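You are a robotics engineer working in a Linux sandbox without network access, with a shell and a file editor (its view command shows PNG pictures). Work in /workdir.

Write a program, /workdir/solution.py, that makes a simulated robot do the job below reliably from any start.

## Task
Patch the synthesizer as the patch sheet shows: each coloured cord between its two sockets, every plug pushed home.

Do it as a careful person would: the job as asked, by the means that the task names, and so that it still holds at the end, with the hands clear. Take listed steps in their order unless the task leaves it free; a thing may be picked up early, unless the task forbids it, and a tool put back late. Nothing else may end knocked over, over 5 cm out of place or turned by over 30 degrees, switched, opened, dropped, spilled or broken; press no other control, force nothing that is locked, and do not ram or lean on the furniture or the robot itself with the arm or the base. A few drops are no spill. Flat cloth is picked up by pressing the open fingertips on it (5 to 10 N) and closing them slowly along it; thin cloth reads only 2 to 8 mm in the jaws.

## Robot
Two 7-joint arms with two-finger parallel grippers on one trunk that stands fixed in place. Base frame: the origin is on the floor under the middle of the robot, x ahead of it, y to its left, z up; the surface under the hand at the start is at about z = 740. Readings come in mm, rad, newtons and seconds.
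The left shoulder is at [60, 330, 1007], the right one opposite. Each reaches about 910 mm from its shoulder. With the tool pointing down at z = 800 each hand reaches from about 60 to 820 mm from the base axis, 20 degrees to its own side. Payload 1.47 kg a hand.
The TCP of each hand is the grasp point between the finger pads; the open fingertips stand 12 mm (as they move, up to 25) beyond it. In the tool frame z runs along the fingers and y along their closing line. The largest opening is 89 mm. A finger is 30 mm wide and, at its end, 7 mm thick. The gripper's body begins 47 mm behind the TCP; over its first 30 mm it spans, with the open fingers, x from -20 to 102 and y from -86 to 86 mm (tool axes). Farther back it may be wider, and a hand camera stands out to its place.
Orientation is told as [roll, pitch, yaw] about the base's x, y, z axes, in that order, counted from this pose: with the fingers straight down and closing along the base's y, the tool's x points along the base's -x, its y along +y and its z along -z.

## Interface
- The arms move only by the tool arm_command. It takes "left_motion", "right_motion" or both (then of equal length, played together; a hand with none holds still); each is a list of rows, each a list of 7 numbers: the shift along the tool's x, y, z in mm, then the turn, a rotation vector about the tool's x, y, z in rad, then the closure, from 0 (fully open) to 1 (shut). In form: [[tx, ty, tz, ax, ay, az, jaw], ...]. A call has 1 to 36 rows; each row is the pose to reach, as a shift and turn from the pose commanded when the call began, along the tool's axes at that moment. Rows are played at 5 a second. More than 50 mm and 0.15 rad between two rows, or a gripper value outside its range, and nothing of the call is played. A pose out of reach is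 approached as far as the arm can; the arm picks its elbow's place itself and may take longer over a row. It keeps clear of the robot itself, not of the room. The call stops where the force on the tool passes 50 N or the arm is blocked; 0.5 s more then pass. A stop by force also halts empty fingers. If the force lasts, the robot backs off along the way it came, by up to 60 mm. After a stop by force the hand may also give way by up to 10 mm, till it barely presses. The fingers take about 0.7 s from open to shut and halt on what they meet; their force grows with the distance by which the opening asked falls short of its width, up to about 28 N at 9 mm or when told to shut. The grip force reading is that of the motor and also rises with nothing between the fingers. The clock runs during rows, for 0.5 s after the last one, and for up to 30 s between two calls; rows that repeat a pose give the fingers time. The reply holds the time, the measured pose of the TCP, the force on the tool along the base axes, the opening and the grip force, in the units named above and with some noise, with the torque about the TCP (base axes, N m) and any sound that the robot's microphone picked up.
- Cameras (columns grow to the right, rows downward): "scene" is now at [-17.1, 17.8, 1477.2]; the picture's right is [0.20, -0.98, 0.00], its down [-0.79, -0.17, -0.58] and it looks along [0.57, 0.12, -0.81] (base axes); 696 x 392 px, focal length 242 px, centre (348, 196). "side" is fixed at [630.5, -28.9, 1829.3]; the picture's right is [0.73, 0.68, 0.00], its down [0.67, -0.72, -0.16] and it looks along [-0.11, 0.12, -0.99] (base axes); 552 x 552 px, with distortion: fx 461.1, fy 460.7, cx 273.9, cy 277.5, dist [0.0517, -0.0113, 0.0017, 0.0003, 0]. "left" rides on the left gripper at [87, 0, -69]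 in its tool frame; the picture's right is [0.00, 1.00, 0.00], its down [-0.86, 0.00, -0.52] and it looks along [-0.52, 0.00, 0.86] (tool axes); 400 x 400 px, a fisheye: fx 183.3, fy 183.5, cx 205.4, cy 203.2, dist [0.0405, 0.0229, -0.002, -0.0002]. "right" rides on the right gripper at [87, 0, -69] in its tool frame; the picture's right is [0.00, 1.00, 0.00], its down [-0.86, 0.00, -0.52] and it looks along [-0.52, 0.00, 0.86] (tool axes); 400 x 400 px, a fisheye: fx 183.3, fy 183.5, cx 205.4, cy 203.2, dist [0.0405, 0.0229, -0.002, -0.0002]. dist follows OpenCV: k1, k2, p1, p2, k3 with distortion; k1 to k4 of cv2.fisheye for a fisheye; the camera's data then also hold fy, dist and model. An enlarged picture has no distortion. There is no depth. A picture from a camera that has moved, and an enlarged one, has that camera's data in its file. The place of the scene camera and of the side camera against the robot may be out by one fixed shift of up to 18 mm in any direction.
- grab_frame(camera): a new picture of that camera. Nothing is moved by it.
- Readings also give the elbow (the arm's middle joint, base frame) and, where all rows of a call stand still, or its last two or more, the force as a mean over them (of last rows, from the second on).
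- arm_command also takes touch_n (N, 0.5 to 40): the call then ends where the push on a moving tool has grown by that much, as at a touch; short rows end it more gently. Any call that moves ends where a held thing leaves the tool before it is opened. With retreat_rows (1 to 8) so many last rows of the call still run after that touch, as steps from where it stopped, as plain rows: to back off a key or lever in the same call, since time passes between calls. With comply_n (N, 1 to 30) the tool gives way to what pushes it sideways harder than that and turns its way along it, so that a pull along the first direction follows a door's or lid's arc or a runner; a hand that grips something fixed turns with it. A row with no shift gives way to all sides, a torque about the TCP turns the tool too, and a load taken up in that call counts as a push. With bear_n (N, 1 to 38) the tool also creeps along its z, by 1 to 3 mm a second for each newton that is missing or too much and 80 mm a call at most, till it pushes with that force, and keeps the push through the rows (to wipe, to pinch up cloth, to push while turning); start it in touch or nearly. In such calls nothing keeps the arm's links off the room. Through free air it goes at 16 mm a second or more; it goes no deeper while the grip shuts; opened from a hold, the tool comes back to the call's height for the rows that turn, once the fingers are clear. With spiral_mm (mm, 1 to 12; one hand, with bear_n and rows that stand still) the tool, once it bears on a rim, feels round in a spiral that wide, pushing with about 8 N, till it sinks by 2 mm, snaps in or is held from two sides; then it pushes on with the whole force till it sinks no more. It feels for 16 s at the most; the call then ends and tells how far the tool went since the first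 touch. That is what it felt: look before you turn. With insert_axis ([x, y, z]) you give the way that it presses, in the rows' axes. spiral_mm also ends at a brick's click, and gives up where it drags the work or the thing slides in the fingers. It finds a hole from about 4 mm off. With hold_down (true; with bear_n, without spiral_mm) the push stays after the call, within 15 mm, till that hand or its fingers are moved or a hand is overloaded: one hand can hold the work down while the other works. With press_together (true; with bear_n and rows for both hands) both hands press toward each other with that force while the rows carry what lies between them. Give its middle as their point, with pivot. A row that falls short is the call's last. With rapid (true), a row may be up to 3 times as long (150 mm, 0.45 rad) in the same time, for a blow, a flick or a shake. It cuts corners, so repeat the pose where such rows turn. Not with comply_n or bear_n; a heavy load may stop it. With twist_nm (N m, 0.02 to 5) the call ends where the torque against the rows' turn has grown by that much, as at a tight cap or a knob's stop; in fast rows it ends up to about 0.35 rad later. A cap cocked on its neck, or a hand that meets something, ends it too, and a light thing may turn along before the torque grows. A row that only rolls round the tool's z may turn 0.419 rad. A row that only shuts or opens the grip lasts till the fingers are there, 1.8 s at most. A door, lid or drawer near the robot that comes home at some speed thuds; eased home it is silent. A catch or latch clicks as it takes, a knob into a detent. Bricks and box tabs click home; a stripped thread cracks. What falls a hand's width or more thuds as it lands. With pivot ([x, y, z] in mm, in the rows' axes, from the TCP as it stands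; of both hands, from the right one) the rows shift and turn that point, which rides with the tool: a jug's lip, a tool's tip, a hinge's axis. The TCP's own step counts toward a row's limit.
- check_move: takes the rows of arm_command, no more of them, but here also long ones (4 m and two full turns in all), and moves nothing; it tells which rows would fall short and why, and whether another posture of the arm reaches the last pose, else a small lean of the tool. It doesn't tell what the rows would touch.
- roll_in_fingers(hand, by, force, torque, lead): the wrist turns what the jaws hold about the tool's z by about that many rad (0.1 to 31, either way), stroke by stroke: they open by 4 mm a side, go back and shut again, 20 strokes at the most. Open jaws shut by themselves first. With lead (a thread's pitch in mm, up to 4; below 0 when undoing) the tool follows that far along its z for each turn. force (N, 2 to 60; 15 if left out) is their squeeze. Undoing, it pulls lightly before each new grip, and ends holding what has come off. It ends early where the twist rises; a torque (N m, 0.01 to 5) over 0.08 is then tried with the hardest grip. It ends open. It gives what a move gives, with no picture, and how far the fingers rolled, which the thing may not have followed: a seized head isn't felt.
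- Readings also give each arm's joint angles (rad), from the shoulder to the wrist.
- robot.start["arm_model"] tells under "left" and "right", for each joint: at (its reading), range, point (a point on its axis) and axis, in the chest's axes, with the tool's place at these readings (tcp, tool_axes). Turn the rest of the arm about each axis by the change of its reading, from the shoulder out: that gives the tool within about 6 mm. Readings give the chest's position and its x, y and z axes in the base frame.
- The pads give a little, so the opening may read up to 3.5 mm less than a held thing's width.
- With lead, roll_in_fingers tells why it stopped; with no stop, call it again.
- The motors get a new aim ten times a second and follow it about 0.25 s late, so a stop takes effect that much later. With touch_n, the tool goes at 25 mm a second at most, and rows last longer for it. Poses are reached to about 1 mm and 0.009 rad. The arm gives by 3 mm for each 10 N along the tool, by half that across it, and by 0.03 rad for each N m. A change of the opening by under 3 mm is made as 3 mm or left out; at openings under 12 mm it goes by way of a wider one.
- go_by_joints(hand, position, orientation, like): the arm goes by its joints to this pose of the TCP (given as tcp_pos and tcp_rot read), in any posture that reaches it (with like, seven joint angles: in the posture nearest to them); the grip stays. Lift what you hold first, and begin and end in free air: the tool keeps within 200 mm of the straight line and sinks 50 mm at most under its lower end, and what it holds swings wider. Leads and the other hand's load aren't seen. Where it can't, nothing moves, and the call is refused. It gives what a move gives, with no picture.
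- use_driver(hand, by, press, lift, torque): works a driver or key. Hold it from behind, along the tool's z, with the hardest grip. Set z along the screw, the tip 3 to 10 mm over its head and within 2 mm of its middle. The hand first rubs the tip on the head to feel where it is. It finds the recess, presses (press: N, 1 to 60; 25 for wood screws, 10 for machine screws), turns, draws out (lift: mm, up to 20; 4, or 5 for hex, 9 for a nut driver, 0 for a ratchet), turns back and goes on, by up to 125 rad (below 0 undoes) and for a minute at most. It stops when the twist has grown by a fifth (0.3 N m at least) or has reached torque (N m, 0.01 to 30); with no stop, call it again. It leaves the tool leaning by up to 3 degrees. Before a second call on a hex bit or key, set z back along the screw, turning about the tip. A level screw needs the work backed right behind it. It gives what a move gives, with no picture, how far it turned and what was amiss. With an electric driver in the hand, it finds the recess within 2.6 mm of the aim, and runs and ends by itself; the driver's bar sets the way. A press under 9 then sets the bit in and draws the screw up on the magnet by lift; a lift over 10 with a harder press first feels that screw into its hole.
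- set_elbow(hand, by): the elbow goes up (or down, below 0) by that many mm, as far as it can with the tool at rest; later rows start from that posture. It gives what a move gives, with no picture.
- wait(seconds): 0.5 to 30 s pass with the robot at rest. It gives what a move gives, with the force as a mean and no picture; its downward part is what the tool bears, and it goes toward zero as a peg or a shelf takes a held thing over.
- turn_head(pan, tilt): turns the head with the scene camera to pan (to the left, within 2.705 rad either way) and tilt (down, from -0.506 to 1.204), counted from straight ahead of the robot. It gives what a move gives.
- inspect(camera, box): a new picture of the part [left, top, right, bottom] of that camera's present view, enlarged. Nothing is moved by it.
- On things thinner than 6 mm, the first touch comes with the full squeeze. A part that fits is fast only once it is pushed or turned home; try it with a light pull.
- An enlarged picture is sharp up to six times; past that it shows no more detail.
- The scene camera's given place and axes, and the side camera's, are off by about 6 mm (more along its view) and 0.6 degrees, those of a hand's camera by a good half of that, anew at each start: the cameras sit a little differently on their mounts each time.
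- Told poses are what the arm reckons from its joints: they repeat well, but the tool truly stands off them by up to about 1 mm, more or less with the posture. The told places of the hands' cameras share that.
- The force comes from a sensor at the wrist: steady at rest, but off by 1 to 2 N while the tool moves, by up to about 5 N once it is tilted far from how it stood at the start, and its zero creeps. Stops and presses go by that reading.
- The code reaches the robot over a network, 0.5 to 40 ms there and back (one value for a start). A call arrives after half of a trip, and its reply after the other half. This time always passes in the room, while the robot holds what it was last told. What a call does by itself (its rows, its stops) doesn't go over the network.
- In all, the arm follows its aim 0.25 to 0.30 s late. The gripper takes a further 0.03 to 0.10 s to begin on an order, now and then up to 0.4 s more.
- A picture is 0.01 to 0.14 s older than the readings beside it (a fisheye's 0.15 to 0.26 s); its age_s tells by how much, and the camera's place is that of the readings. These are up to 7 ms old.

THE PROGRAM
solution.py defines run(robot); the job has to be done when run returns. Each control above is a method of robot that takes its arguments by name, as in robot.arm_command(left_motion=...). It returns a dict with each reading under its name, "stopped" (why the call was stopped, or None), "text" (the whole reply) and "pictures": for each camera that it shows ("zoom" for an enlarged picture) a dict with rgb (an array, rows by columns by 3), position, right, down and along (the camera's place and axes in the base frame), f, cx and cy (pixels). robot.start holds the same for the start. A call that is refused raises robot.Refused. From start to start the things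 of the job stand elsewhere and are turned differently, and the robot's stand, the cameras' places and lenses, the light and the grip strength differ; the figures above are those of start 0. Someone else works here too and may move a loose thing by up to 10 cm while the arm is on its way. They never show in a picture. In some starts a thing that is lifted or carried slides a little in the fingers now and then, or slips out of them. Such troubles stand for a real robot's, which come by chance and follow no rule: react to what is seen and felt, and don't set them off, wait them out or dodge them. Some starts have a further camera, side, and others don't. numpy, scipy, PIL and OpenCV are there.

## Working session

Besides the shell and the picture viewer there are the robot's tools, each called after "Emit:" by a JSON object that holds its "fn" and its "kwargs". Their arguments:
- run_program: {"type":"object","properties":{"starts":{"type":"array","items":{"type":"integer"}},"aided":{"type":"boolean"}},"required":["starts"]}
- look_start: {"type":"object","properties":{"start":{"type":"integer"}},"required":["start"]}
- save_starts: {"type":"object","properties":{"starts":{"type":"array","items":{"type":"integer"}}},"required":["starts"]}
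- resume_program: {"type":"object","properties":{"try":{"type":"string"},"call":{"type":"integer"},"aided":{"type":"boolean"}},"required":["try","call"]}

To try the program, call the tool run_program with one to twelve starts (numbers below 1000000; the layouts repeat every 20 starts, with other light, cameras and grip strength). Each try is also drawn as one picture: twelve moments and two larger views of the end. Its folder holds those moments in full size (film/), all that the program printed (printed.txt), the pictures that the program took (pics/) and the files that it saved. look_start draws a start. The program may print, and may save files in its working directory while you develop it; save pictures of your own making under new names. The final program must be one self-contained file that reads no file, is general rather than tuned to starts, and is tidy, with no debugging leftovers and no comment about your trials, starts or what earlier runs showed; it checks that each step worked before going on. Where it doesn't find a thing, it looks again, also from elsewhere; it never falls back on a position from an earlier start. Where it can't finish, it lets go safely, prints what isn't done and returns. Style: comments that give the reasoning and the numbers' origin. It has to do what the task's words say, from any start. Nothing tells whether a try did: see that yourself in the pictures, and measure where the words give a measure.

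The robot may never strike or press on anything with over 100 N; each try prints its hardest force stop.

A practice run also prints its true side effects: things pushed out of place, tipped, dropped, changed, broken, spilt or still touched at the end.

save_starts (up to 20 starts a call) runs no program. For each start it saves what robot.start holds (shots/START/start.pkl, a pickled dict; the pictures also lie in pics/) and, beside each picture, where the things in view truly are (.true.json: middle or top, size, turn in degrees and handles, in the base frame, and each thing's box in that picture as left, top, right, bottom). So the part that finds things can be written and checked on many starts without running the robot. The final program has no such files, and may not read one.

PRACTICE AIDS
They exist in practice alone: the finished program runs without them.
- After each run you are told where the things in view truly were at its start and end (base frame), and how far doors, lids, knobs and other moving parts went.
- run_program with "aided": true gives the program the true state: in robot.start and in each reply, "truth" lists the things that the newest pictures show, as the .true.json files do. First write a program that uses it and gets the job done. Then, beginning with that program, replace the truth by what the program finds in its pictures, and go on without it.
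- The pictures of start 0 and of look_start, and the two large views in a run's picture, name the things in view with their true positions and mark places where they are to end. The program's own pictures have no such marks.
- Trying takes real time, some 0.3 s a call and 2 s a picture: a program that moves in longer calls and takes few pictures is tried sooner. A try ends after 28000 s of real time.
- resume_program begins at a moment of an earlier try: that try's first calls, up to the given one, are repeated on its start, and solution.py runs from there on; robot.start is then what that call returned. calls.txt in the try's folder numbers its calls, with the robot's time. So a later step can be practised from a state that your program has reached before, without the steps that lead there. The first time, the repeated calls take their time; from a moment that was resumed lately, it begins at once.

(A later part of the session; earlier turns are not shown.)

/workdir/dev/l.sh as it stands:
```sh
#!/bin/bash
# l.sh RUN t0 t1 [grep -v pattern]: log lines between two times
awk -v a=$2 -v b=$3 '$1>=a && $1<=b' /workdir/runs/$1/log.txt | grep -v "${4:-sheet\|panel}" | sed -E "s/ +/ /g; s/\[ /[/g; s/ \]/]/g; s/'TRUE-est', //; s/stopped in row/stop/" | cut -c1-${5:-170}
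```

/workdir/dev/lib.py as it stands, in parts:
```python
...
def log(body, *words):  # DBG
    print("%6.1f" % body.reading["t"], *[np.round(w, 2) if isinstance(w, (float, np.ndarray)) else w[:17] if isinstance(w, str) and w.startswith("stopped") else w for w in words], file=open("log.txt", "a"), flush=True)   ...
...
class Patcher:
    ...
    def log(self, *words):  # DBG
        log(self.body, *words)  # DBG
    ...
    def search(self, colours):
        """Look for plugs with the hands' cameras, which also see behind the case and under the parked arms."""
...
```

Emit:
{"fn": "run_program", "kwargs": {"starts": [78,99,68,119,60,61,62,64,65,66,67,69]}}

```text
start 78: the program ran to its end; ended at 1665 s after 916 calls; force stops 0; side effects: none; picture: runs/043_start78/film.png
truly, at the start (base frame, mm): white patch cord middle [725.0, -266.0, 743.0]; white patch plug middle [624.0, -240.0, 747.0], turned -93.0 degrees; white patch plug middle [622.0, -280.0, 747.0], turned -93.0 degrees; red patch cord middle [743.0, 265.0, 743.0]; red patch plug middle [640.0, 282.0, 747.0], turned -88.0 degrees; red patch plug middle [641.0, 242.0, 747.0], turned -88.0 degrees; yellow patch cord middle [551.0, -350.0, 743.0]; yellow patch plug middle [453.0, -314.0, 747.0], turned -100.0 degrees; yellow patch plug middle [447.0, -353.0, 747.0], turned -100.0 degrees; blue patch cord middle [635.0, 225.0, 743.0]; blue patch plug middle [535.0, 193.0, 747.0], turned -61.0 degrees; blue patch plug middle [555.0, 158.0, 747.0], turned -61.0 degrees; green patch cord middle [769.0, 443.0, 743.0]; green patch plug middle [664.0, 447.0, 747.0], turned -80.0 degrees; green patch plug middle [671.0, 407.0, 747.0], turned -80.0 degrees; orange patch cord middle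 [575.0, -277.0, 743.0]
truly, at the end (base frame, mm): white patch cord middle [629.0, 70.0, 827.0]; white patch plug middle [668.0, 19.0, 795.0], turned 18.0 degrees; white patch plug middle [671.0, 65.0, 795.0], turned 92.0 degrees; red patch cord middle [617.0, 9.0, 826.0]; red patch plug middle [631.0, 22.0, 795.0], turned 140.0 degrees; red patch plug middle [664.0, -27.0, 795.0], turned 25.0 degrees; yellow patch cord middle [632.0, -43.0, 878.0]; yellow patch plug middle [594.0, 25.0, 795.0], turned 151.0 degrees; yellow patch plug middle [656.0, -118.0, 795.0], turned -119.0 degrees; blue patch cord middle [628.0, -2.0, 838.0]; blue patch plug middle [590.0, -21.0, 795.0], turned 27.0 degrees; blue patch plug middle [660.0, -72.0, 795.0], turned 80.0 degrees; green patch cord middle [576.0, -135.0, 855.0]; green patch plug middle [652.0, -164.0, 795.0], turned 90.0 degrees; green patch plug middle [586.0, -66.0, 795.0], turned 68.0 degrees; orange patch cord middle [605.0, -92.0, 821.0]
All 7 cords are patched.

start 99: the program ran to its end; ended at 1916 s after 1036 calls; force stops 0; side effects: none; picture: runs/043_start99/film.png
truly, at the start (base frame, mm): white patch cord middle [761.0, -357.0, 743.0]; white patch plug middle [658.0, -342.0, 747.0], turned -87.0 degrees; white patch plug middle [659.0, -381.0, 747.0], turned -87.0 degrees; red patch cord middle [602.0, 94.0, 743.0]; red patch plug middle [505.0, 132.0, 747.0], turned -100.0 degrees; red patch plug middle [498.0, 93.0, 747.0], turned -100.0 degrees; yellow patch cord middle [793.0, -482.0, 743.0]; yellow patch plug middle [693.0, -510.0, 747.0], turned -64.0 degrees; yellow patch plug middle [711.0, -545.0, 747.0], turned -64.0 degrees; blue patch cord middle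 [596.0, -47.0, 743.0]; blue patch plug middle [508.0, 8.0, 747.0], turned -109.0 degrees; blue patch plug middle [492.0, -28.0, 747.0], turned -113.0 degrees; green patch cord middle [608.0, 325.0, 743.0]; green patch plug middle [505.0, 343.0, 747.0], turned -88.0 degrees; green patch plug middle [506.0, 303.0, 747.0], turned -88.0 degrees; orange patch cord middle [607.0, -399.0, 743.0]
truly, at the end (base frame, mm): white patch cord middle [693.0, -83.0, 831.0]; white patch plug middle [682.0, -26.0, 795.0], turned -72.0 degrees; white patch plug middle [697.0, -70.0, 795.0], turned 134.0 degrees; red patch cord middle [649.0, -75.0, 861.0]; red patch plug middle [661.0, -81.0, 795.0], turned 1.0 degrees; red patch plug middle [711.0, -114.0, 795.0], turned 63.0 degrees; yellow patch cord middle [657.0, -159.0, 872.0]; yellow patch plug middle [626.0, -93.0, 795.0], turned 113.0 degrees; yellow patch plug middle [739.0, -201.0, 795.0], turned 170.0 degrees; blue patch cord middle [665.0, -163.0, 860.0]; blue patch plug middle [725.0, -158.0, 795.0], turned -100.0 degrees; blue patch plug middle [640.0, -137.0, 795.0], turned 45.0 degrees; green patch cord middle [697.0, -184.0, 864.0]; green patch plug middle [655.0, -180.0, 795.0], turned 66.0 degrees; green patch plug middle [753.0, -245.0, 795.0], turned 70.0 degrees; orange patch cord middle [690.0, -202.0, 858.0]
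Trying again: the blue plug could not be carried off
All 7 cords are patched.

start 68: the program ran to its end; ended at 1845 s after 1020 calls; force stops 0; side effects: none; picture: runs/043_start68/film.png
truly, at the start (base frame, mm): white patch cord middle [617.0, -249.0, 743.0]; white patch plug middle [523.0, -293.0, 747.0], turned -53.0 degrees; white patch plug middle [546.0, -325.0, 747.0], turned -54.0 degrees; red patch cord middle [804.0, 197.0, 743.0]; red patch plug middle [703.0, 224.0, 747.0], turned -93.0 degrees; red patch plug middle [701.0, 184.0, 747.0], turned -94.0 degrees; yellow patch cord middle [810.0, -484.0, 743.0]; yellow patch plug middle [716.0, -438.0, 747.0], turned -105.0 degrees; yellow patch plug middle [706.0, -476.0, 747.0], turned -105.0 degrees; blue patch cord middle [681.0, 92.0, 743.0]; blue patch plug middle [602.0, 161.0, 747.0], turned -120.0 degrees; blue patch plug middle [582.0, 127.0, 747.0], turned -120.0 degrees; green patch cord middle [616.0, 400.0, 743.0]; green patch plug middle [512.0, 411.0, 747.0], turned -84.0 degrees; green patch plug middle [516.0, 371.0, 747.0], turned -84.0 degrees; orange patch cord middle [692.0, -417.0, 743.0]
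truly, at the end (base frame, mm): white patch cord middle [618.0, 22.0, 850.0]; white patch plug middle [634.0, 34.0, 795.0], turned 52.0 degrees; white patch plug middle [632.0, -12.0, 795.0], turned -172.0 degrees; red patch cord middle [601.0, -3.0, 850.0]; red patch plug middle [595.0, -11.0, 795.0], turned 6.0 degrees; red patch plug middle [630.0, -58.0, 795.0], turned 20.0 degrees; yellow patch cord middle [576.0, -89.0, 876.0]; yellow patch plug middle [558.0, -9.0, 795.0], turned 150.0 degrees; yellow patch plug middle [626.0, -150.0, 795.0], turned 34.0 degrees; blue patch cord middle [595.0, -35.0, 860.0]; blue patch plug middle [556.0, -55.0, 795.0], turned -47.0 degrees; blue patch plug middle [628.0, -104.0, 795.0], turned 83.0 degrees; green patch cord middle [569.0, -132.0, 870.0]; green patch plug middle [623.0, -196.0, 795.0], turned -46.0 degrees; green patch plug middle [554.0, -101.0, 795.0], turned 32.0 degrees; orange patch cord middle [541.0, -163.0, 845.0]
All 7 cords are patched.

start 119: the program ran to its end; ended at 1763 s after 869 calls; force stops 0; side effects: none; picture: runs/043_start119/film.png
truly, at the start (base frame, mm): white patch cord middle [761.0, -357.0, 743.0]; white patch plug middle [658.0, -342.0, 747.0], turned -87.0 degrees; white patch plug middle [659.0, -381.0, 747.0], turned -87.0 degrees; red patch cord middle [602.0, 94.0, 743.0]; red patch plug middle [505.0, 132.0, 747.0], turned -100.0 degrees; red patch plug middle [498.0, 93.0, 747.0], turned -100.0 degrees; yellow patch cord middle [793.0, -482.0, 743.0]; yellow patch plug middle [693.0, -510.0, 747.0], turned -64.0 degrees; yellow patch plug middle [711.0, -545.0, 747.0], turned -64.0 degrees; blue patch cord middle [596.0, -47.0,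 743.0]; blue patch plug middle [508.0, 8.0, 747.0], turned -109.0 degrees; blue patch plug middle [492.0, -28.0, 747.0], turned -113.0 degrees; green patch cord middle [608.0, 325.0, 743.0]; green patch plug middle [505.0, 343.0, 747.0], turned -88.0 degrees; green patch plug middle [506.0, 303.0, 747.0], turned -88.0 degrees; orange patch cord middle [607.0, -399.0, 743.0]
truly, at the end (base frame, mm): white patch cord middle [710.0, -74.0, 857.0]; white patch plug middle [692.0, -29.0, 795.0], turned -95.0 degrees; white patch plug middle [703.0, -73.0, 795.0], turned 144.0 degrees; red patch cord middle [680.0, -141.0, 822.0]; red patch plug middle [668.0, -82.0, 795.0], turned 64.0 degrees; red patch plug middle [715.0, -118.0, 795.0], turned 47.0 degrees; yellow patch cord middle [673.0, -147.0, 880.0]; yellow patch plug middle [738.0, -207.0, 795.0], turned -62.0 degrees; yellow patch plug middle [632.0, -92.0, 795.0], turned 153.0 degrees; blue patch cord middle [673.0, -105.0, 842.0]; blue patch plug middle [643.0, -136.0, 795.0], turned 17.0 degrees; blue patch plug middle [726.0, -162.0, 795.0], turned 110.0 degrees; green patch cord middle [687.0, -186.0, 839.0]; green patch plug middle [655.0, -181.0, 795.0], turned 153.0 degrees; green patch plug middle [749.0, -251.0, 795.0], turned 62.0 degrees; orange patch cord middle [678.0, -213.0, 858.0]
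Trying again: the blue plug could not be carried off
All 7 cords are patched.

start 60: the program ran to its end; ended at 1433 s after 695 calls; force stops 0; side effects: none; picture: runs/043_start60/film.png
truly, at the start (base frame, mm): white patch cord middle [671.0, -214.0, 743.0]; white patch plug middle [569.0, -189.0, 747.0], turned -93.0 degrees; white patch plug middle [567.0, -229.0, 747.0], turned -93.0 degrees; red patch cord middle [502.0, 272.0, 743.0]; red patch plug middle [398.0, 284.0, 747.0], turned -85.0 degrees; red patch plug middle [402.0, 245.0, 747.0], turned -86.0 degrees; yellow patch cord middle [500.0, -306.0, 743.0]; yellow patch plug middle [407.0, -260.0, 747.0], turned -105.0 degrees; yellow patch plug middle [396.0, -298.0, 747.0], turned -105.0 degrees; blue patch cord middle [511.0, 201.0, 743.0]; blue patch plug middle [407.0, 195.0, 747.0], turned -76.0 degrees; blue patch plug middle [416.0, 157.0, 747.0], turned -76.0 degrees; green patch cord middle [484.0, 529.0, 743.0]; green patch plug middle [391.0, 482.0, 747.0], turned -52.0 degrees; green patch plug middle [416.0, 451.0, 747.0], turned -52.0 degrees; orange patch cord middle [729.0, -279.0, 743.0]
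truly, at the end (base frame, mm): white patch cord middle [601.0, 108.0, 826.0]; white patch plug middle [584.0, 62.0, 795.0], turned 28.0 degrees; white patch plug middle [583.0, 108.0, 795.0], turned 65.0 degrees; red patch cord middle [526.0, 26.0, 820.0]; red patch plug middle [547.0, 61.0, 795.0], turned 37.0 degrees; red patch plug middle [585.0, 16.0, 795.0], turned 125.0 degrees; yellow patch cord middle [508.0, -18.0, 851.0]; yellow patch plug middle [587.0, -76.0, 795.0], turned 12.0 degrees; yellow patch plug middle [510.0, 60.0, 795.0], turned 113.0 degrees; blue patch cord middle [522.0, 9.0, 853.0]; blue patch plug middle [511.0, 14.0, 795.0], turned 131.0 degrees; blue patch plug middle [586.0, -30.0, 795.0], turned -151.0 degrees; green patch cord middle [579.0, -63.0, 826.0]; green patch plug middle [512.0, -32.0, 795.0], turned 68.0 degrees; green patch plug middle [588.0, -122.0, 795.0], turned 71.0 degrees; orange patch cord middle [530.0, -92.0, 830.0]
Trying again: the left hand holds 13.6 mm, not the white plug's 6.4
All 7 cords are patched.

start 61: the program ran to its end; ended at 1600 s after 835 calls; force stops 0; side effects: none; picture: runs/043_start61/film.png
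truly, at the start (base frame, mm): white patch cord middle [508.0, -161.0, 743.0]; white patch plug middle [424.0, -96.0, 747.0], turned -101.0 degrees; white patch plug middle [417.0, -135.0, 747.0], turned -101.0 degrees; red patch cord middle [533.0, 328.0, 743.0]; red patch plug middle [433.0, 301.0, 747.0], turned -63.0 degrees; red patch plug middle [451.0, 265.0, 747.0], turned -63.0 degrees; yellow patch cord middle [684.0, -439.0, 743.0]; yellow patch plug middle [580.0, -424.0, 747.0], turned -87.0 degrees; yellow patch plug middle [582.0, -464.0, 747.0], turned -88.0 degrees; blue patch cord middle [512.0, 139.0, 743.0]; blue patch plug middle [409.0, 159.0, 747.0], turned -90.0 degrees; blue patch plug middle [409.0, 119.0, 747.0], turned -90.0 degrees; green patch cord middle [697.0, 505.0, 743.0]; green patch plug middle [598.0, 470.0, 747.0], turned -59.0 degrees; green patch plug middle [619.0, 435.0, 747.0], turned -59.0 degrees; orange patch cord middle [530.0, -365.0, 743.0]
truly, at the end (base frame, mm): white patch cord middle [604.0, 80.0, 819.0]; white patch plug middle [594.0, 80.0, 795.0], turned 72.0 degrees; white patch plug middle [602.0, 34.0, 795.0], turned 89.0 degrees; red patch cord middle [541.0, 6.0, 834.0]; red patch plug middle [565.0, 28.0, 795.0], turned 29.0 degrees; red patch plug middle [609.0, -11.0, 795.0], turned -176.0 degrees; yellow patch cord middle [563.0, -53.0, 878.0]; yellow patch plug middle [529.0, 22.0, 795.0], turned 155.0 degrees; yellow patch plug middle [624.0, -102.0, 795.0], turned 0.0 degrees; blue patch cord middle [548.0, -60.0, 836.0]; blue patch plug middle [536.0, -23.0, 795.0], turned 110.0 degrees; blue patch plug middle [617.0, -57.0, 795.0], turned 140.0 degrees; green patch cord middle [588.0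, -94.0, 884.0]; green patch plug middle [544.0, -69.0, 795.0], turned -40.0 degrees; green patch plug middle [632.0, -147.0, 795.0], turned 65.0 degrees; orange patch cord middle [553.0, -130.0, 830.0]
Trying again: the fingers met something beside the white plug
All 7 cords are patched.

start 62: the program ran to its end; ended at 1443 s after 715 calls; force stops 0; side effects: none; picture: runs/043_start62/film.png
truly, at the start (base frame, mm): white patch cord middle [661.0, -129.0, 743.0]; white patch plug middle [557.0, -138.0, 747.0], turned -74.0 degrees; white patch plug middle [568.0, -176.0, 747.0], turned -74.0 degrees; red patch cord middle [568.0, 324.0, 743.0]; red patch plug middle [464.0, 312.0, 747.0], turned -72.0 degrees; red patch plug middle [476.0, 274.0, 747.0], turned -72.0 degrees; yellow patch cord middle [633.0, -399.0, 743.0]; yellow patch plug middle [561.0, -324.0, 747.0], turned -125.0 degrees; yellow patch plug middle [538.0, -356.0, 747.0], turned -125.0 degrees; blue patch cord middle [793.0, 263.0, 743.0]; blue patch plug middle [703.0, 274.0, 747.0], turned -89.0 degrees; blue patch plug middle [704.0, 234.0, 747.0], turned -89.0 degrees; green patch cord middle [734.0, 516.0, 743.0]; green patch plug middle [633.0, 543.0, 747.0], turned -94.0 degrees; green patch plug middle [630.0, 504.0, 747.0], turned -94.0 degrees; orange patch cord middle [682.0, -257.0, 743.0]
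truly, at the end (base frame, mm): white patch cord middle [557.0, 153.0, 816.0]; white patch plug middle [602.0, 118.0, 795.0], turned 36.0 degrees; white patch plug middle [600.0, 164.0, 795.0], turned 144.0 degrees; red patch cord middle [559.0, 96.0, 859.0]; red patch plug middle [604.0, 72.0, 795.0], turned -5.0 degrees; red patch plug middle [565.0, 117.0, 795.0], turned 87.0 degrees; yellow patch cord middle [547.0, 31.0, 868.0]; yellow patch plug middle [528.0, 115.0, 795.0], turned 174.0 degrees; yellow patch plug middle [608.0, -20.0, 795.0], turned -2.0 degrees; blue patch cord middle [535.0, 24.0, 846.0]; blue patch plug middle [530.0, 69.0, 795.0], turned 37.0 degrees; blue patch plug middle [606.0, 26.0, 795.0], turned -137.0 degrees; green patch cord middle [543.0, -39.0, 854.0]; green patch plug middle [610.0, -66.0, 795.0], turned 178.0 degrees; green patch plug middle [532.0, 23.0, 795.0], turned 33.0 degrees; orange patch cord middle [533.0, -74.0, 848.0]
All 7 cords are patched.

start 64: the program ran to its end; ended at 1839 s after 1021 calls; force stops 0; side effects: none; picture: runs/043_start64/film.png
truly, at the start (base frame, mm): white patch cord middle [636.0, -229.0, 743.0]; white patch plug middle [539.0, -190.0, 747.0], turned -100.0 degrees; white patch plug middle [531.0, -230.0, 747.0], turned -101.0 degrees; red patch cord middle [610.0, 316.0, 743.0]; red patch plug middle [506.0, 325.0, 747.0], turned -84.0 degrees; red patch plug middle [511.0, 284.0, 747.0], turned -83.0 degrees; yellow patch cord middle [637.0, -467.0, 743.0]; yellow patch plug middle [563.0, -394.0, 747.0], turned -124.0 degrees; yellow patch plug middle [541.0, -427.0, 747.0], turned -124.0 degrees; blue patch cord middle [487.0, 123.0, 743.0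]; blue patch plug middle [402.0, 125.0, 747.0], turned -106.0 degrees; blue patch plug middle [391.0, 87.0, 747.0], turned -106.0 degrees; green patch cord middle [502.0, 393.0, 743.0]; green patch plug middle [399.0, 412.0, 747.0], turned -89.0 degrees; green patch plug middle [400.0, 372.0, 747.0], turned -89.0 degrees; orange patch cord middle [711.0, -338.0, 743.0]
truly, at the end (base frame, mm): white patch cord middle [533.0, 123.0, 823.0]; white patch plug middle [578.0, 73.0, 795.0], turned 30.0 degrees; white patch plug middle [570.0, 119.0, 795.0], turned 75.0 degrees; red patch cord middle [525.0, 32.0, 818.0]; red patch plug middle [542.0, 67.0, 795.0], turned 50.0 degrees; red patch plug middle [587.0, 28.0, 795.0], turned 173.0 degrees; yellow patch cord middle [543.0, -4.0, 838.0]; yellow patch plug middle [506.0, 60.0, 795.0], turned 130.0 degrees; yellow patch plug middle [603.0, -62.0, 795.0], turned 84.0 degrees; blue patch cord middle [534.0, -35.0, 835.0]; blue patch plug middle [514.0, 15.0, 795.0], turned 132.0 degrees; blue patch plug middle [595.0, -17.0, 795.0], turned 54.0 degrees; green patch cord middle [548.0, -95.0, 856.0]; green patch plug middle [612.0, -107.0, 795.0], turned 174.0 degrees; green patch plug middle [522.0, -31.0, 795.0], turned 29.0 degrees; orange patch cord middle [528.0, -75.0, 851.0]
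All 7 cords are patched.

start 65: the program ran to its end; ended at 1387 s after 690 calls; force stops 0; side effects: none; picture: runs/043_start65/film.png
truly, at the start (base frame, mm): white patch cord middle [607.0, -214.0, 743.0]; white patch plug middle [523.0, -152.0, 747.0], turned -115.0 degrees; white patch plug middle [506.0, -188.0, 747.0], turned -115.0 degrees; red patch cord middle [649.0, 378.0, 744.0]; red patch plug middle [548.0, 343.0, 747.0], turned -60.0 degrees; red patch plug middle [573.0, 308.0, 747.0], turned -61.0 degrees; yellow patch cord middle [620.0, -329.0, 743.0]; yellow patch plug middle [520.0, -299.0, 747.0], turned -96.0 degrees; yellow patch plug middle [516.0, -338.0, 747.0], turned -96.0 degrees; blue patch cord middle [632.0, 213.0, 743.0]; blue patch plug middle [527.0, 215.0, 747.0], turned -80.0 degrees; blue patch plug middle [534.0, 176.0, 747.0], turned -80.0 degrees; green patch cord middle [654.0, 414.0, 744.0]; green patch plug middle [554.0, 443.0, 747.0], turned -93.0 degrees; green patch plug middle [550.0, 406.0, 747.0], turned -96.0 degrees; orange patch cord middle [779.0, -281.0, 743.0]
truly, at the end (base frame, mm): white patch cord middle [656.0, 139.0, 870.0]; white patch plug middle [686.0, 134.0, 795.0], turned 96.0 degrees; white patch plug middle [687.0, 88.0, 795.0], turned -170.0 degrees; red patch cord middle [630.0, 48.0, 823.0]; red patch plug middle [650.0, 87.0, 795.0], turned 68.0 degrees; red patch plug middle [688.0, 42.0, 795.0], turned 120.0 degrees; yellow patch cord middle [615.0, 1.0, 835.0]; yellow patch plug middle [690.0, -50.0, 795.0], turned 39.0 degrees; yellow patch plug middle [613.0, 87.0, 795.0], turned 172.0 degrees; blue patch cord middle [642.0, 59.0, 846.0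]; blue patch plug middle [614.0, 41.0, 795.0], turned 28.0 degrees; blue patch plug middle [690.0, -4.0, 795.0], turned 97.0 degrees; green patch cord middle [678.0, -18.0, 838.0]; green patch plug middle [692.0, -95.0, 795.0], turned -147.0 degrees; green patch plug middle [616.0, -5.0, 795.0], turned -144.0 degrees; orange patch cord middle [696.0, -56.0, 843.0]
All 7 cords are patched.

start 66: the program ran to its end; ended at 1481 s after 726 calls; force stops 0; side effects: none; picture: runs/043_start66/film.png
truly, at the start (base frame, mm): white patch cord middle [662.0, -374.0, 743.0]; white patch plug middle [565.0, -336.0, 747.0], turned -100.0 degrees; white patch plug middle [558.0, -375.0, 747.0], turned -100.0 degrees; red patch cord middle [554.0, 204.0, 744.0]; red patch plug middle [458.0, 157.0, 747.0], turned -56.0 degrees; red patch plug middle [484.0, 130.0, 747.0], turned -55.0 degrees; yellow patch cord middle [636.0, -615.0, 743.0]; yellow patch plug middle [561.0, -542.0, 747.0], turned -124.0 degrees; yellow patch plug middle [539.0, -575.0, 747.0], turned -124.0 degrees; blue patch cord middle [675.0, 43.0, 743.0]; blue patch plug middle [586.0, 97.0, 747.0], turned -110.0 degrees; blue patch plug middle [572.0, 60.0, 747.0], turned -110.0 degrees; green patch cord middle [546.0, 242.0, 745.0]; green patch plug middle [479.0, 320.0, 747.0], turned -124.0 degrees; green patch plug middle [438.0, 268.0, 747.0], turned -112.0 degrees; orange patch cord middle [734.0, -393.0, 745.0]
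truly, at the end (base frame, mm): white patch cord middle [582.0, -22.0, 847.0]; white patch plug middle [633.0, -64.0, 795.0], turned 38.0 degrees; white patch plug middle [629.0, -18.0, 795.0], turned 95.0 degrees; red patch cord middle [601.0, -43.0, 846.0]; red patch plug middle [637.0, -109.0, 795.0], turned -47.0 degrees; red patch plug middle [596.0, -67.0, 795.0], turned 49.0 degrees; yellow patch cord middle [588.0, -142.0, 882.0]; yellow patch plug middle [560.0, -70.0, 795.0], turned 153.0 degrees; yellow patch plug middle [646.0, -201.0, 795.0], turned 9.0 degrees; blue patch cord middle [595.0, -91.0, 848.0]; blue patch plug middle [564.0, -116.0, 795.0], turned -6.0 degrees; blue patch plug middle [642.0, -155.0, 795.0], turned 90.0 degrees; green patch cord middle [611.0, -200.0, 844.0]; green patch plug middle [650.0, -247.0, 795.0], turned -164.0 degrees; green patch plug middle [568.0, -162.0, 795.0], turned -141.0 degrees; orange patch cord middle [572.0, -201.0, 853.0]
All 7 cords are patched.

start 67: the program ran to its end; ended at 1608 s after 806 calls; force stops 0; side effects: none; picture: runs/043_start67/film.png
truly, at the start (base frame, mm): white patch cord middle [631.0, -187.0, 743.0]; white patch plug middle [542.0, -132.0, 747.0], turned -111.0 degrees; white patch plug middle [528.0, -169.0, 747.0], turned -111.0 degrees; red patch cord middle [603.0, 357.0, 743.0]; red patch plug middle [502.0, 383.0, 747.0], turned -93.0 degrees; red patch plug middle [500.0, 343.0, 747.0], turned -93.0 degrees; yellow patch cord middle [676.0, -339.0, 743.0]; yellow patch plug middle [576.0, -312.0, 747.0], turned -95.0 degrees; yellow patch plug middle [572.0, -351.0, 747.0], turned -95.0 degrees; blue patch cord middle [765.0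, 272.0, 743.0]; blue patch plug middle [662.0, 293.0, 747.0], turned -91.0 degrees; blue patch plug middle [662.0, 253.0, 747.0], turned -91.0 degrees; green patch cord middle [806.0, 493.0, 743.0]; green patch plug middle [703.0, 512.0, 747.0], turned -89.0 degrees; green patch plug middle [704.0, 472.0, 747.0], turned -89.0 degrees; orange patch cord middle [727.0, -258.0, 743.0]
truly, at the end (base frame, mm): white patch cord middle [565.0, 149.0, 822.0]; white patch plug middle [578.0, 137.0, 795.0], turned -129.0 degrees; white patch plug middle [570.0, 182.0, 795.0], turned 116.0 degrees; red patch cord middle [534.0, 102.0, 824.0]; red patch plug middle [542.0, 130.0, 795.0], turned 71.0 degrees; red patch plug middle [587.0, 92.0, 795.0], turned 77.0 degrees; yellow patch cord middle [520.0, 42.0, 841.0]; yellow patch plug middle [603.0, 1.0, 795.0], turned 17.0 degrees; yellow patch plug middle [506.0, 124.0, 795.0], turned 171.0 degrees; blue patch cord middle [529.0, 37.0, 873.0]; blue patch plug middle [514.0, 79.0, 795.0], turned 56.0 degrees; blue patch plug middle [595.0, 47.0, 795.0], turned 148.0 degrees; green patch cord middle [585.0, 33.0, 829.0]; green patch plug middle [522.0, 33.0, 795.0], turned 26.0 degrees; green patch plug middle [612.0, -44.0, 795.0], turned 96.0 degrees; orange patch cord middle [524.0, -12.0, 836.0]
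All 7 cords are patched.

start 69: the program ran to its end; ended at 2243 s after 1215 calls; force stops 0; side effects: none; picture: runs/043_start69/film.png
truly, at the start (base frame, mm): white patch cord middle [751.0, -315.0, 743.0]; white patch plug middle [656.0, -271.0, 747.0], turned -104.0 degrees; white patch plug middle [647.0, -310.0, 747.0], turned -104.0 degrees; red patch cord middle [662.0, 195.0, 743.0]; red patch plug middle [562.0, 227.0, 747.0], turned -96.0 degrees; red patch plug middle [557.0, 187.0, 747.0], turned -96.0 degrees; yellow patch cord middle [809.0, -527.0, 743.0]; yellow patch plug middle [710.0, -493.0, 747.0], turned -99.0 degrees; yellow patch plug middle [704.0, -532.0, 747.0], turned -99.0 degrees; blue patch cord middle [798.0, 130.0, 743.0]; blue patch plug middle [695.0, 148.0, 747.0], turned -89.0 degrees; blue patch plug middle [695.0, 108.0, 747.0], turned -89.0 degrees; green patch cord middle [689.0, 350.0, 743.0]; green patch plug middle [612.0, 420.0, 747.0], turned -121.0 degrees; green patch plug middle [591.0, 385.0, 747.0], turned -121.0 degrees; orange patch cord middle [642.0, -349.0, 743.0]
truly, at the end (base frame, mm): white patch cord middle [654.0, 35.0, 824.0]; white patch plug middle [692.0, -12.0, 795.0], turned 20.0 degrees; white patch plug middle [699.0, 33.0, 795.0], turned 110.0 degrees; red patch cord middle [636.0, -53.0, 825.0]; red patch plug middle [655.0, -6.0, 795.0], turned 107.0 degrees; red patch plug middle [684.0, -57.0, 795.0], turned 43.0 degrees; yellow patch cord middle [599.0, -80.0, 847.0]; yellow patch plug middle [669.0, -148.0, 801.0], turned 24.0 degrees; yellow patch plug middle [619.0, 0.0, 795.0], turned 62.0 degrees; blue patch cord middle [617.0, -46.0,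 841.0]; blue patch plug middle [611.0, -45.0, 795.0], turned 4.0 degrees; blue patch plug middle [677.0, -103.0, 795.0], turned 139.0 degrees; green patch cord middle [658.0, -141.0, 819.0]; green patch plug middle [604.0, -91.0, 795.0], turned 70.0 degrees; green patch plug middle [662.0, -193.0, 795.0], turned 45.0 degrees; orange patch cord middle [626.0, -142.0, 818.0]
Trying again: the left arm found no way (it found no way there; nothing moved)
Trying again: the yellow plug does not come out
Trying again: the yellow plug is held back by a cord
Trying again: the yellow plug is held back by a cord
Trying again: the yellow plug is held back by a cord
Trying again: the yellow plug is held back by a cord
Trying again: the yellow plug is held back by a cord
Trying again: the yellow plug is held back by a cord
Trying again: the yellow plug is held back by a cord
Not patched: yellow
```

```bash
cd /workdir
python3 dev/st.py $(ls -d runs/043_* | xargs -n1 basename); grep -n "PLAN\|TROUBLE\|UNPLUG\|SNAG\|AGAIN" runs/043_start69/log.txt | tail -32 | cut -c1-120
```

```text
119 w01+ w00+(176) r11+ r02+(179) olay o14+ olay olay o15+(220) p10+ p13+(266) !1116 g23+ g05+(155) b22S b03+(122) y21+ y04+(206)
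60 w00+ !212 w01+(260) o14+ o15+(32) r11+ r02+(-63) p10+ p13+(-11) b22+ b03+(194) g23+ g05+(219) y21+ y04+(-54)
61 w01+ !156 w00+(-26) o14+ o15+(234) r11+/f3 r02+(-45) p13+ p10S(10) b22S/f5 b03+(160) g05+ g23+(220) y21+ y04+(190)
62 w00+ w01+(4) o15+ o14+(54) r11+ r02+(4) p13+ p10S(82) g23+ g05S(228) b22+ b03+(-92) y21+ y04+(221)
64 w00+ w01+(-74) o14+ o15+(252) r11+ r02+(-52) p13+ p10+(2) b22S/f3 b03+(165) g23S/f6 g05+(152) y21+ y04+(-112)
65 w00+ w01+(-33) o14+ o15+(28) r11+ r02+(-66) p10+ p13+(-21) b22+ b03+(176) g23+ g05+(186) y21+ y04+(-13)
66 w00+ w01S(-3) o14+ o15+(233) r11+ r02+(164) p13S p10+(-31) b22+ b03+(167) g23S g05+(183) y21+ y04+(180)
67 w00+ wlay w01+(-196) o14+ o15+(-41) r11+ r02+(-142) p13+ p10S(10)/f2 g23+ g05+(210) y21+ y04+(-57) b22+ b03S(-109)
68 w00+ w01S(195) o14+ o15+(213) r11+ r02S(172) p10+ p13+(-24) b22+ b03+(145) g23S g05+(210) y21S/f16 y04+(196)
69 w00+ w01+(-5) o15+ o14+(47) r11+ r02+(243) p13+ p10+(61) b22+ !963 blay b03+(175) g23+ g05+(192) y21+ !1690 U1705 reseat+ !1772 U1772 reseat+ !1838 U1838 reseat+/f3 !1933 U1933 reseat+ !2001 U2001 reseat+ !2073 U2073 reseat+/f4 !2176 U2176 reseat+ !2242
78 w00S w01+(-3) o14+ o15+(3) r11+ r02S(188) p13+ p10+(25) b22+ b03+(161) g23+ g05+(3) y21S/f9 y04+(-61)
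99 w01S w00+(199) r11+ r02S(186)/f5 olay p10+ p13+(-210) o14+ o15+(205) !1278 g23+ g05+(160) b22+ b03+(151) y21+ y04S(193)
110: 352.7 PLAN orange (1, 4) left c33.2 f1
139: 427.5 PLAN red (1, 1) left c34.1 f1
170: 528.3 PLAN red (0, 2) left c37.4 f1
202: 614.6 PLAN purple (1, 3) left c43.4 f1
231: 732.6 PLAN purple (1, 0) left c42.3 f1
262: 814.5 PLAN blue (2, 2) left c68.2 f1
291: 927.3 PLAN blue (0, 3) left c64.2 f1
299: 963.1 TROUBLE the left arm found no way (it found no way there; nothing moved)
303: 990.1 PLAN blue (0, 3) left c70.5 f1
311:1026.9 PLAN blue (0, 3) left c72.7 f1
342:1111.5 PLAN green (2, 3) left c64.4 f1
369:1216.4 SNAG 0 [605.1 -93.8 845.9] [-0.4  0.5 -2.4] [ 0.03 -0.66  2.4 ]
372:1220.7 SNAG 1 [615.2 -85.1 835.9] [-0.9  0.6 -2.6] [-0.28 -1.06  2.59]
377:1234.9 PLAN green (0, 5) left c66.6 f1
406:1319.2 PLAN yellow (2, 1) right c75.9 f1
441:1449.0 PLAN yellow (0, 4) right c75.2 f1
499:1578.5 AGAIN
575:1690.2 TROUBLE the yellow plug does not come out
580:1705.7 UNPLUG yellow
614:1772.7 TROUBLE the yellow plug is held back by a cord
618:1772.7 UNPLUG yellow
651:1838.5 TROUBLE the yellow plug is held back by a cord
654:1838.5 UNPLUG yellow
709:1933.5 TROUBLE the yellow plug is held back by a cord
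712:1933.5 UNPLUG yellow
746:2001.2 TROUBLE the yellow plug is held back by a cord
749:2001.2 UNPLUG yellow
783:2073.2 TROUBLE the yellow plug is held back by a cord
786:2073.2 UNPLUG yellow
846:2176.0 TROUBLE the yellow plug is held back by a cord
849:2176.0 UNPLUG yellow
883:2242.3 TROUBLE the yellow plug is held back by a cord
```

```bash
cd /workdir && dev/l.sh 043_start69 1530 1706 "track\|brush" 130
```

```text
1546.7 shove 7.5 19.34 27.3 [0.4 -0.2 2.4]
1547.9 nudge 4.0 19.31 [-1.1 0.9 5.6]
1549.0 nudge 4.0 19.27 [-0.8 0.6 8.1]
1550.2 nudge 4.0 19.54 [-1.9 1.5 12.]
1551.3 nudge 4.0 19.51 [-2.4 2. 15.5]
1552.5 nudge 4.0 19.55 [-2. 1.6 18.9]
1553.6 nudge 4.0 19.82 [-2.1 2.4 21.8]
1554.8 nudge 4.0 25.02 [-1.7 0.7 21.1]
1556.0 nudge 1.74 24.98 [-1.6 0.1 21.8]
1557.1 nudge 1.32 25.06 [-1.1 0.3 23.1]
1558.3 nudge 0.54 25.06 [-1.1 0.4 23.]
1559.4 nudge 0.6 25.16 [-1. 0.4 23.9]
1560.8 nudge -7 25.2 [3.1 -1.9 16.8]
1562.1 nudge -7 25.17 [4.7 -3. 10.6]
1563.5 nudge -5.3 25.13 [2.3 -2.1 7.3]
1564.6 nudge -3.65 25.16 [2.8 -3.1 3.3]
1569.3 regrip 13.7 0.1
1570.4 nudge -4 25.16 [2.7 -2. -4.4]
1571.6 nudge -4 25.12 [0.6 -0.3 -13.8]
1572.8 nudge -4 24.63 [0.5 -0.9 -15.6]
1573.9 nudge -4 23.73 [1.6 -1.9 -15.7]
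1575.1 nudge -4 20.57 [-0.2 -0.8 -15.4]
1576.2 nudge -4 20.36 [2.1 -2. -15.9]
1577.4 stop left None [671.8 -149.2 857.1] [1.76 -2.1 18.5] [0.3 0.6 0.1] [0.75 1.03 -0.17 0.92 0.2 0.88 -0.12]
1577.4 nudge -4 -2.25 [0.1 0.5 -0.5]
1578.5 nudge -4 -6.14 [0. 0.1 -0.4]
1578.5 AGAIN
1588.2 stop left 2.5 [673.8 -140. 857.8] [2.13 -12.3 0.29] [0.2 0.2 0.1] [0.67 1.54 0.31 -0.08 -0.29 1.37 -0.05]
1595.3 stop left 2.5 [671.1 -147.4 857.8] [13.58 -13.84 0.29] [0.2 0.3 0.] [0.68 1.53 0.3 -0.05 -0.29 1.35 -0.04]
1604.6 aligned [0.2 0.3 0.2] None
1606.7 feel 0 0 stop 8 1.5 [-0.2 0.7 0.6]
1607.8 nudge 4.0 1.29 [-1.8 1.2 4.3]
1609.0 nudge 2.22 1.57 [-1.1 1.3 5.5]
1610.2 nudge 1.5 1.58 [-2.6 1.7 6.9]
1611.3 nudge 0.66 9.94 [1.9 1.1 -0.5]
1612.5 nudge 4.0 9.93 [-0.3 1.9 3.1]
1613.6 nudge 4.0 11.03 [-1.7 2.6 6.4]
1614.4 nudge 4.0 11.03 [-1.7 2.6 6.4]
1615.5 nudge 4.0 11.91 [-3.4 3.4 10.1]
1616.7 nudge 4.0 17.0 [-3.3 1.9 7.7]
1617.4 nudge 4.0 17.0 [-3.1 1.8 7.5]
1618.6 nudge 4.0 17.0 [-4.8 2.9 11.5]
1619.7 nudge 4.0 17.11 [-4.8 3.2 15.1]
1620.5 nudge 4.0 17.11 [-4.7 3.2 15.1]
1621.6 nudge 4.0 17.89 [-4.7 3.9 18.2]
1622.4 nudge 2.28 17.89 [-4.8 3.8 18.2]
1623.5 nudge 2.28 19.19 [-2.7 1.9 20.1]
1624.7 nudge 1.14 19.2 [-4.5 2.4 19.5]
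1625.4 nudge 1.5 19.19 [-4.4 2.3 19.5]
1626.6 nudge 1.5 19.31 [-3. 1.9 19.9]
1627.8 nudge 1.26 19.31 [-3.4 2.3 20.9]
1628.7 nudge -7 19.41 [1.2 -0.2 17.3]
1630.0 nudge -7 19.34 [2.9 -1.5 11.3]
1631.4 nudge -5.65 19.37 [3.7 -2.2 5.6]
1632.6 nudge -2.8 19.3 [1.9 0.2 3.5]
1644.5 shove 7.5 18.93 20.3 [0.2 0.3 1.6]
1645.6 nudge 4.0 19.02 [-1.3 0.8 6.]
1646.8 nudge 4.0 19.0 [-1.8 1.4 9.1]
1647.9 nudge 4.0 19.08 [-1.8 0.4 11.9]
1649.1 nudge 4.0 19.05 [-1.8 0.3 15.6]
1650.2 nudge 4.0 19.12 [-1.3 0.3 18.7]
1651.4 nudge 4.0 19.3 [-3.3 1.1 22.4]
1652.6 nudge 4.0 25.11 [-3.1 0.5 21.6]
1653.7 nudge 1.44 25.1 [-3.2 1.3 23.8]
1654.9 nudge 0.12 25.12 [-1.4 0.3 22.4]
1655.6 nudge 0.96 25.12 [-1.5 0.2 22.5]
1656.8 nudge 0.9 25.12 [-2. 0.8 23.5]
1658.1 nudge -7 25.14 [0.9 -0.8 16.6]
1659.5 nudge -7 25.08 [4.6 -1.8 9.9]
1660.8 nudge -4.95 25.12 [2.3 -0.9 6.1]
1662.0 nudge -3.05 25.04 [1.5 -0.7 3.6]
1666.7 regrip 13.7 0.4
1667.8 nudge -4 25.04 [1.3 -0.4 -7.4]
1669.0 nudge -4 25.05 [2.3 -0.7 -13.7]
1670.1 nudge -4 24.96 [1.5 -1.7 -13.9]
1671.3 nudge -4 24.96 [2.3 -1.6 -14.]
1672.4 nudge -4 25.07 [2.2 -2.6 -14.]
1673.6 nudge -4 24.97 [3. -2.4 -14.]
1674.7 nudge -4 24.88 [2.5 -3. -14.]
1676.4 stop left None [672. -147.3 830.4] [-0.67 0.65 -3.9] [-2.2 3. -6.] row 3 (left hand): the arm was blocked; the commanded po
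1676.4 nudge -4 24.78 [-2.4 2.7 -6.2]
1677.5 nudge -4 24.78 [2.6 -1.4 -10.3]
1678.7 nudge -4 24.59 [2.3 -0.9 -13.1]
1679.8 nudge -4 24.58 [1.6 -2. -13.1]
1681.0 nudge -4 24.48 [2.8 -3. -13.6]
1682.1 nudge -4 24.38 [2.1 -2.7 -13.3]
1683.3 nudge -4 24.28 [1.5 -1.7 -13.1]
1684.4 nudge -4 24.17 [3.6 -2.5 -13.6]
1685.2 nudge -4 24.17 [3.6 -2.4 -13.7]
1686.8 stop left None [671.7 -147.4 831.2] [-1.46 1.04 -3.8] [0.1 0.3 -4.8] row 3 (left hand): the arm was blocked; the commanded 
1686.8 nudge -4 23.97 [-0.1 0. -5.]
1688.0 nudge -4 23.97 [1.1 -0.8 -8.9]
1689.2 nudge -4 23.97 [5. -3.4 -14.3]
1690.2 nudge -4 23.77 [3.4 -3.2 -14.3]
1690.2 TROUBLE the yellow plug does not come out
1692.5 stop left 9 [666.4 -146.2 831.6] [222.96 -205.57 -35.96] [-6.9 4.1 -3.6] row 2 (left hand): the force on the tool changed b
1705.7 ---- call 869
1705.7 scan 
1705.7 UNPLUG yellow
```

```bash
cd /workdir && dev/l.sh 043_start69 1449 1515 "track\|brush\|nudge" 150; dev/l.sh 043_start69 927 990 "track\|brush\|nudge" 150; python3 - <<'E'
import glob,re,numpy as np
v=[]
for f in sorted(glob.glob('runs/04[13]_*/log.txt')):
    for l in open(f):
        if ' plan (' in l: so=re.search(r'\(\d, \d\)',l)[0]; w=l.split(); lean=w[w.index('tw')-3]
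        if ' PLAN' in l: hand=l.split()[-3]
        if ' hover' in l:
            q=[float(x) for x in re.findall(r'[-\d.]+',l.split('[')[-1])]; v.append((q[3],f[5:17],so,'setter '+'LR'[hand=='left'],lean))
v.sort(); print(len(v)); print(np.histogram([x[0] for x in v],np.arange(0.5,2.6,0.1))[0])
for x in v[:22]: print(x)
E
```

```text
1449.0 ---- call 690
1449.0 scan y(449,85,171|0.58)
1449.0 PLAN yellow (0, 4) right c75.2 f1
1458.8 examine [449.57 85.63 748.19] [-0.98 0.18 -0.03] 0.99 moved [0.45 0.48 1.19] None
1458.8 plan (0, 4) c11.1 [0. -0. -1.] [461.01 -62.21 900.] -125.62 2.69 0.3 -40.0 60.0 tw -44.69
1464.7 down stop 7 [0.2 0.21 0.] [1.2 0.3 0.3]
1465.6 pinch 6.4 [1.1 0.2 0.2]
1476.8 offered 6.4 [0.6 0.5 -0.4] [-0.19 0.61 0.31 1.86 0.89 1.56 -1.92]
1481.1 offer seen [-1.36 2.82 6.45] [-0.02 0.05 1.] 1.0 None
1484.2 grip 13.7 [2.3 0.7 -0.1] [0.3 0.6 0.2]
1500.8 hover 13.7 [-0.6 0.5 0.2] [0.74 1.04 -0.21 0.7 0.22 1.1 -0.11]
1503.5 ring None
1504.9 aligned [0.2 0.1 0.6] None
1507.5 feel 0 0 stop 10 6.23 [-0.1 0.3 0.9]
 927.3 ---- call 449
 927.3 scan b(424,-138,-146|0.88)
 927.3 PLAN blue (0, 3) left c64.2 f1
 934.6 examine [422.46 -138.27 746.54] [-0.83 -0.56 0.02] 1.0 moved [-1.3 -0.23 -0.46] None
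 934.6 plan (0, 3) c11.0 [0.08 0.06 -1.] [492.49 -5.07 860.] 125.62 0.45 0.0 -20.0 120.0 tw 199.39
 939.0 down stop 7 [0.25 0.05 0.53] [0.1 0.1 0.7]
 939.9 pinch 6.4 [0.2 0.1 0.2]
 952.4 offered 6.4 [2.4 0.8 -1.5] [-0.83 1.7 1.36 1.78 -0.24 1.08 -1.16]
 956.8 offer seen [0.23 0.46 1.31] [-0.01 -0.02 1.] 1.0 None
 960.0 grip 13.7 [-0.3 1.1 0.5] [3.6 0.9 -1.8]
 963.1 TROUBLE the left arm found no way (it found no way there; nothing moved)
331
[ 0  0 12 21 24 32 37 43 28 36 31 25 17 11  8  4  2  0  0  0]
(0.7, '043_start69/', '(0, 4)', 'setter L', '0.3')
(0.71, '041_start77/', '(0, 4)', 'setter L', '0.15')
(0.72, '043_start99/', '(0, 0)', 'setter R', '0.0')
(0.73, '043_start65/', '(1, 4)', 'setter L', '0.0')
(0.73, '043_start67/', '(0, 1)', 'setter R', '0.0')
(0.74, '041_start48/', '(1, 5)', 'setter L', '0.15')
(0.74, '041_start77/', '(1, 0)', 'setter R', '0.15')
(0.76, '043_start65/', '(0, 4)', 'setter L', '0.15')
(0.77, '043_start119', '(0, 0)', 'setter R', '0.0')
(0.78, '043_start66/', '(1, 4)', 'setter L', '0.3')
(0.78, '043_start69/', '(0, 1)', 'setter L', '0.15')
(0.78, '043_start78/', '(0, 5)', 'setter L', '0.3')
(0.8, '041_start51/', '(0, 2)', 'setter L', '0.0')
(0.81, '041_start77/', '(0, 1)', 'setter L', '0.3')
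(0.82, '043_start119', '(0, 3)', 'setter R', '0.0')
(0.83, '043_start69/', '(1, 0)', 'setter R', '0.15')
(0.83, '043_start69/', '(1, 5)', 'setter L', '0.3')
(0.84, '041_start59/', '(0, 2)', 'setter R', '0.0')
(0.84, '041_start79/', '(0, 2)', 'setter R', '0.0')
(0.84, '041_start79/', '(0, 3)', 'setter R', '0.0')
(0.84, '043_start78/', '(1, 0)', 'setter R', '-0.15')
(0.85, '041_start58/', '(1, 0)', 'setter R', '-0.15')
```

```bash
cd /workdir; ls; wc -l src/*.py; cat dev/b.sh; cat dev/e1.py
```

```text
__pycache__
dev
pics
room0.pkl
runs
shots
solution.py
src
start0
   136 src/00_head.py
    69 src/10_view.py
   144 src/20_panel.py
   141 src/30_plugs.py
    82 src/40_sheet.py
    82 src/50_arm.py
   155 src/55_body.py
    56 src/58_room.py
   314 src/60_plan.py
   734 src/70_task.py
  1913 total
#!/bin/bash
# dev/lib.py = all of src. 's': solution.py without the DBG lines; 'd [steps]': with them (+snapshots);
# 'r RUN CALL [steps]': resume from a snapshot; '-': debug build plus stdin
cd /workdir; cat src/*.py > dev/lib.py
case "$1" in
-) cat dev/lib.py dev/dbg.py - > solution.py;;
d) cat dev/lib.py dev/dbg.py > solution.py; [ -n "$2" ] && echo "MOST_STEPS = $2" >> solution.py;;
r) cat dev/lib.py dev/dbg.py > solution.py; echo "RESUME = '/workdir/runs/$2/state_$3.pkl'" >> solution.py; [ -n "$4" ] && echo "MOST_STEPS = $4" >> solution.py;;
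s) grep -v '# DBG$' dev/lib.py > solution.py;;
esac; true
import re
def sub(path,a,b):
    s=open(path).read(); assert s.count(a)==1,(path,a[:50],s.count(a)); open(path,'w').write(s.replace(a,b))
def between(path,a,b,new):
    s=open(path).read(); i=s.index(a); j=s.index(b,i); open(path,'w').write(s[:i]+new+s[j:])
P='/workdir/src/60_plan.py'; T='/workdir/src/70_task.py'
```

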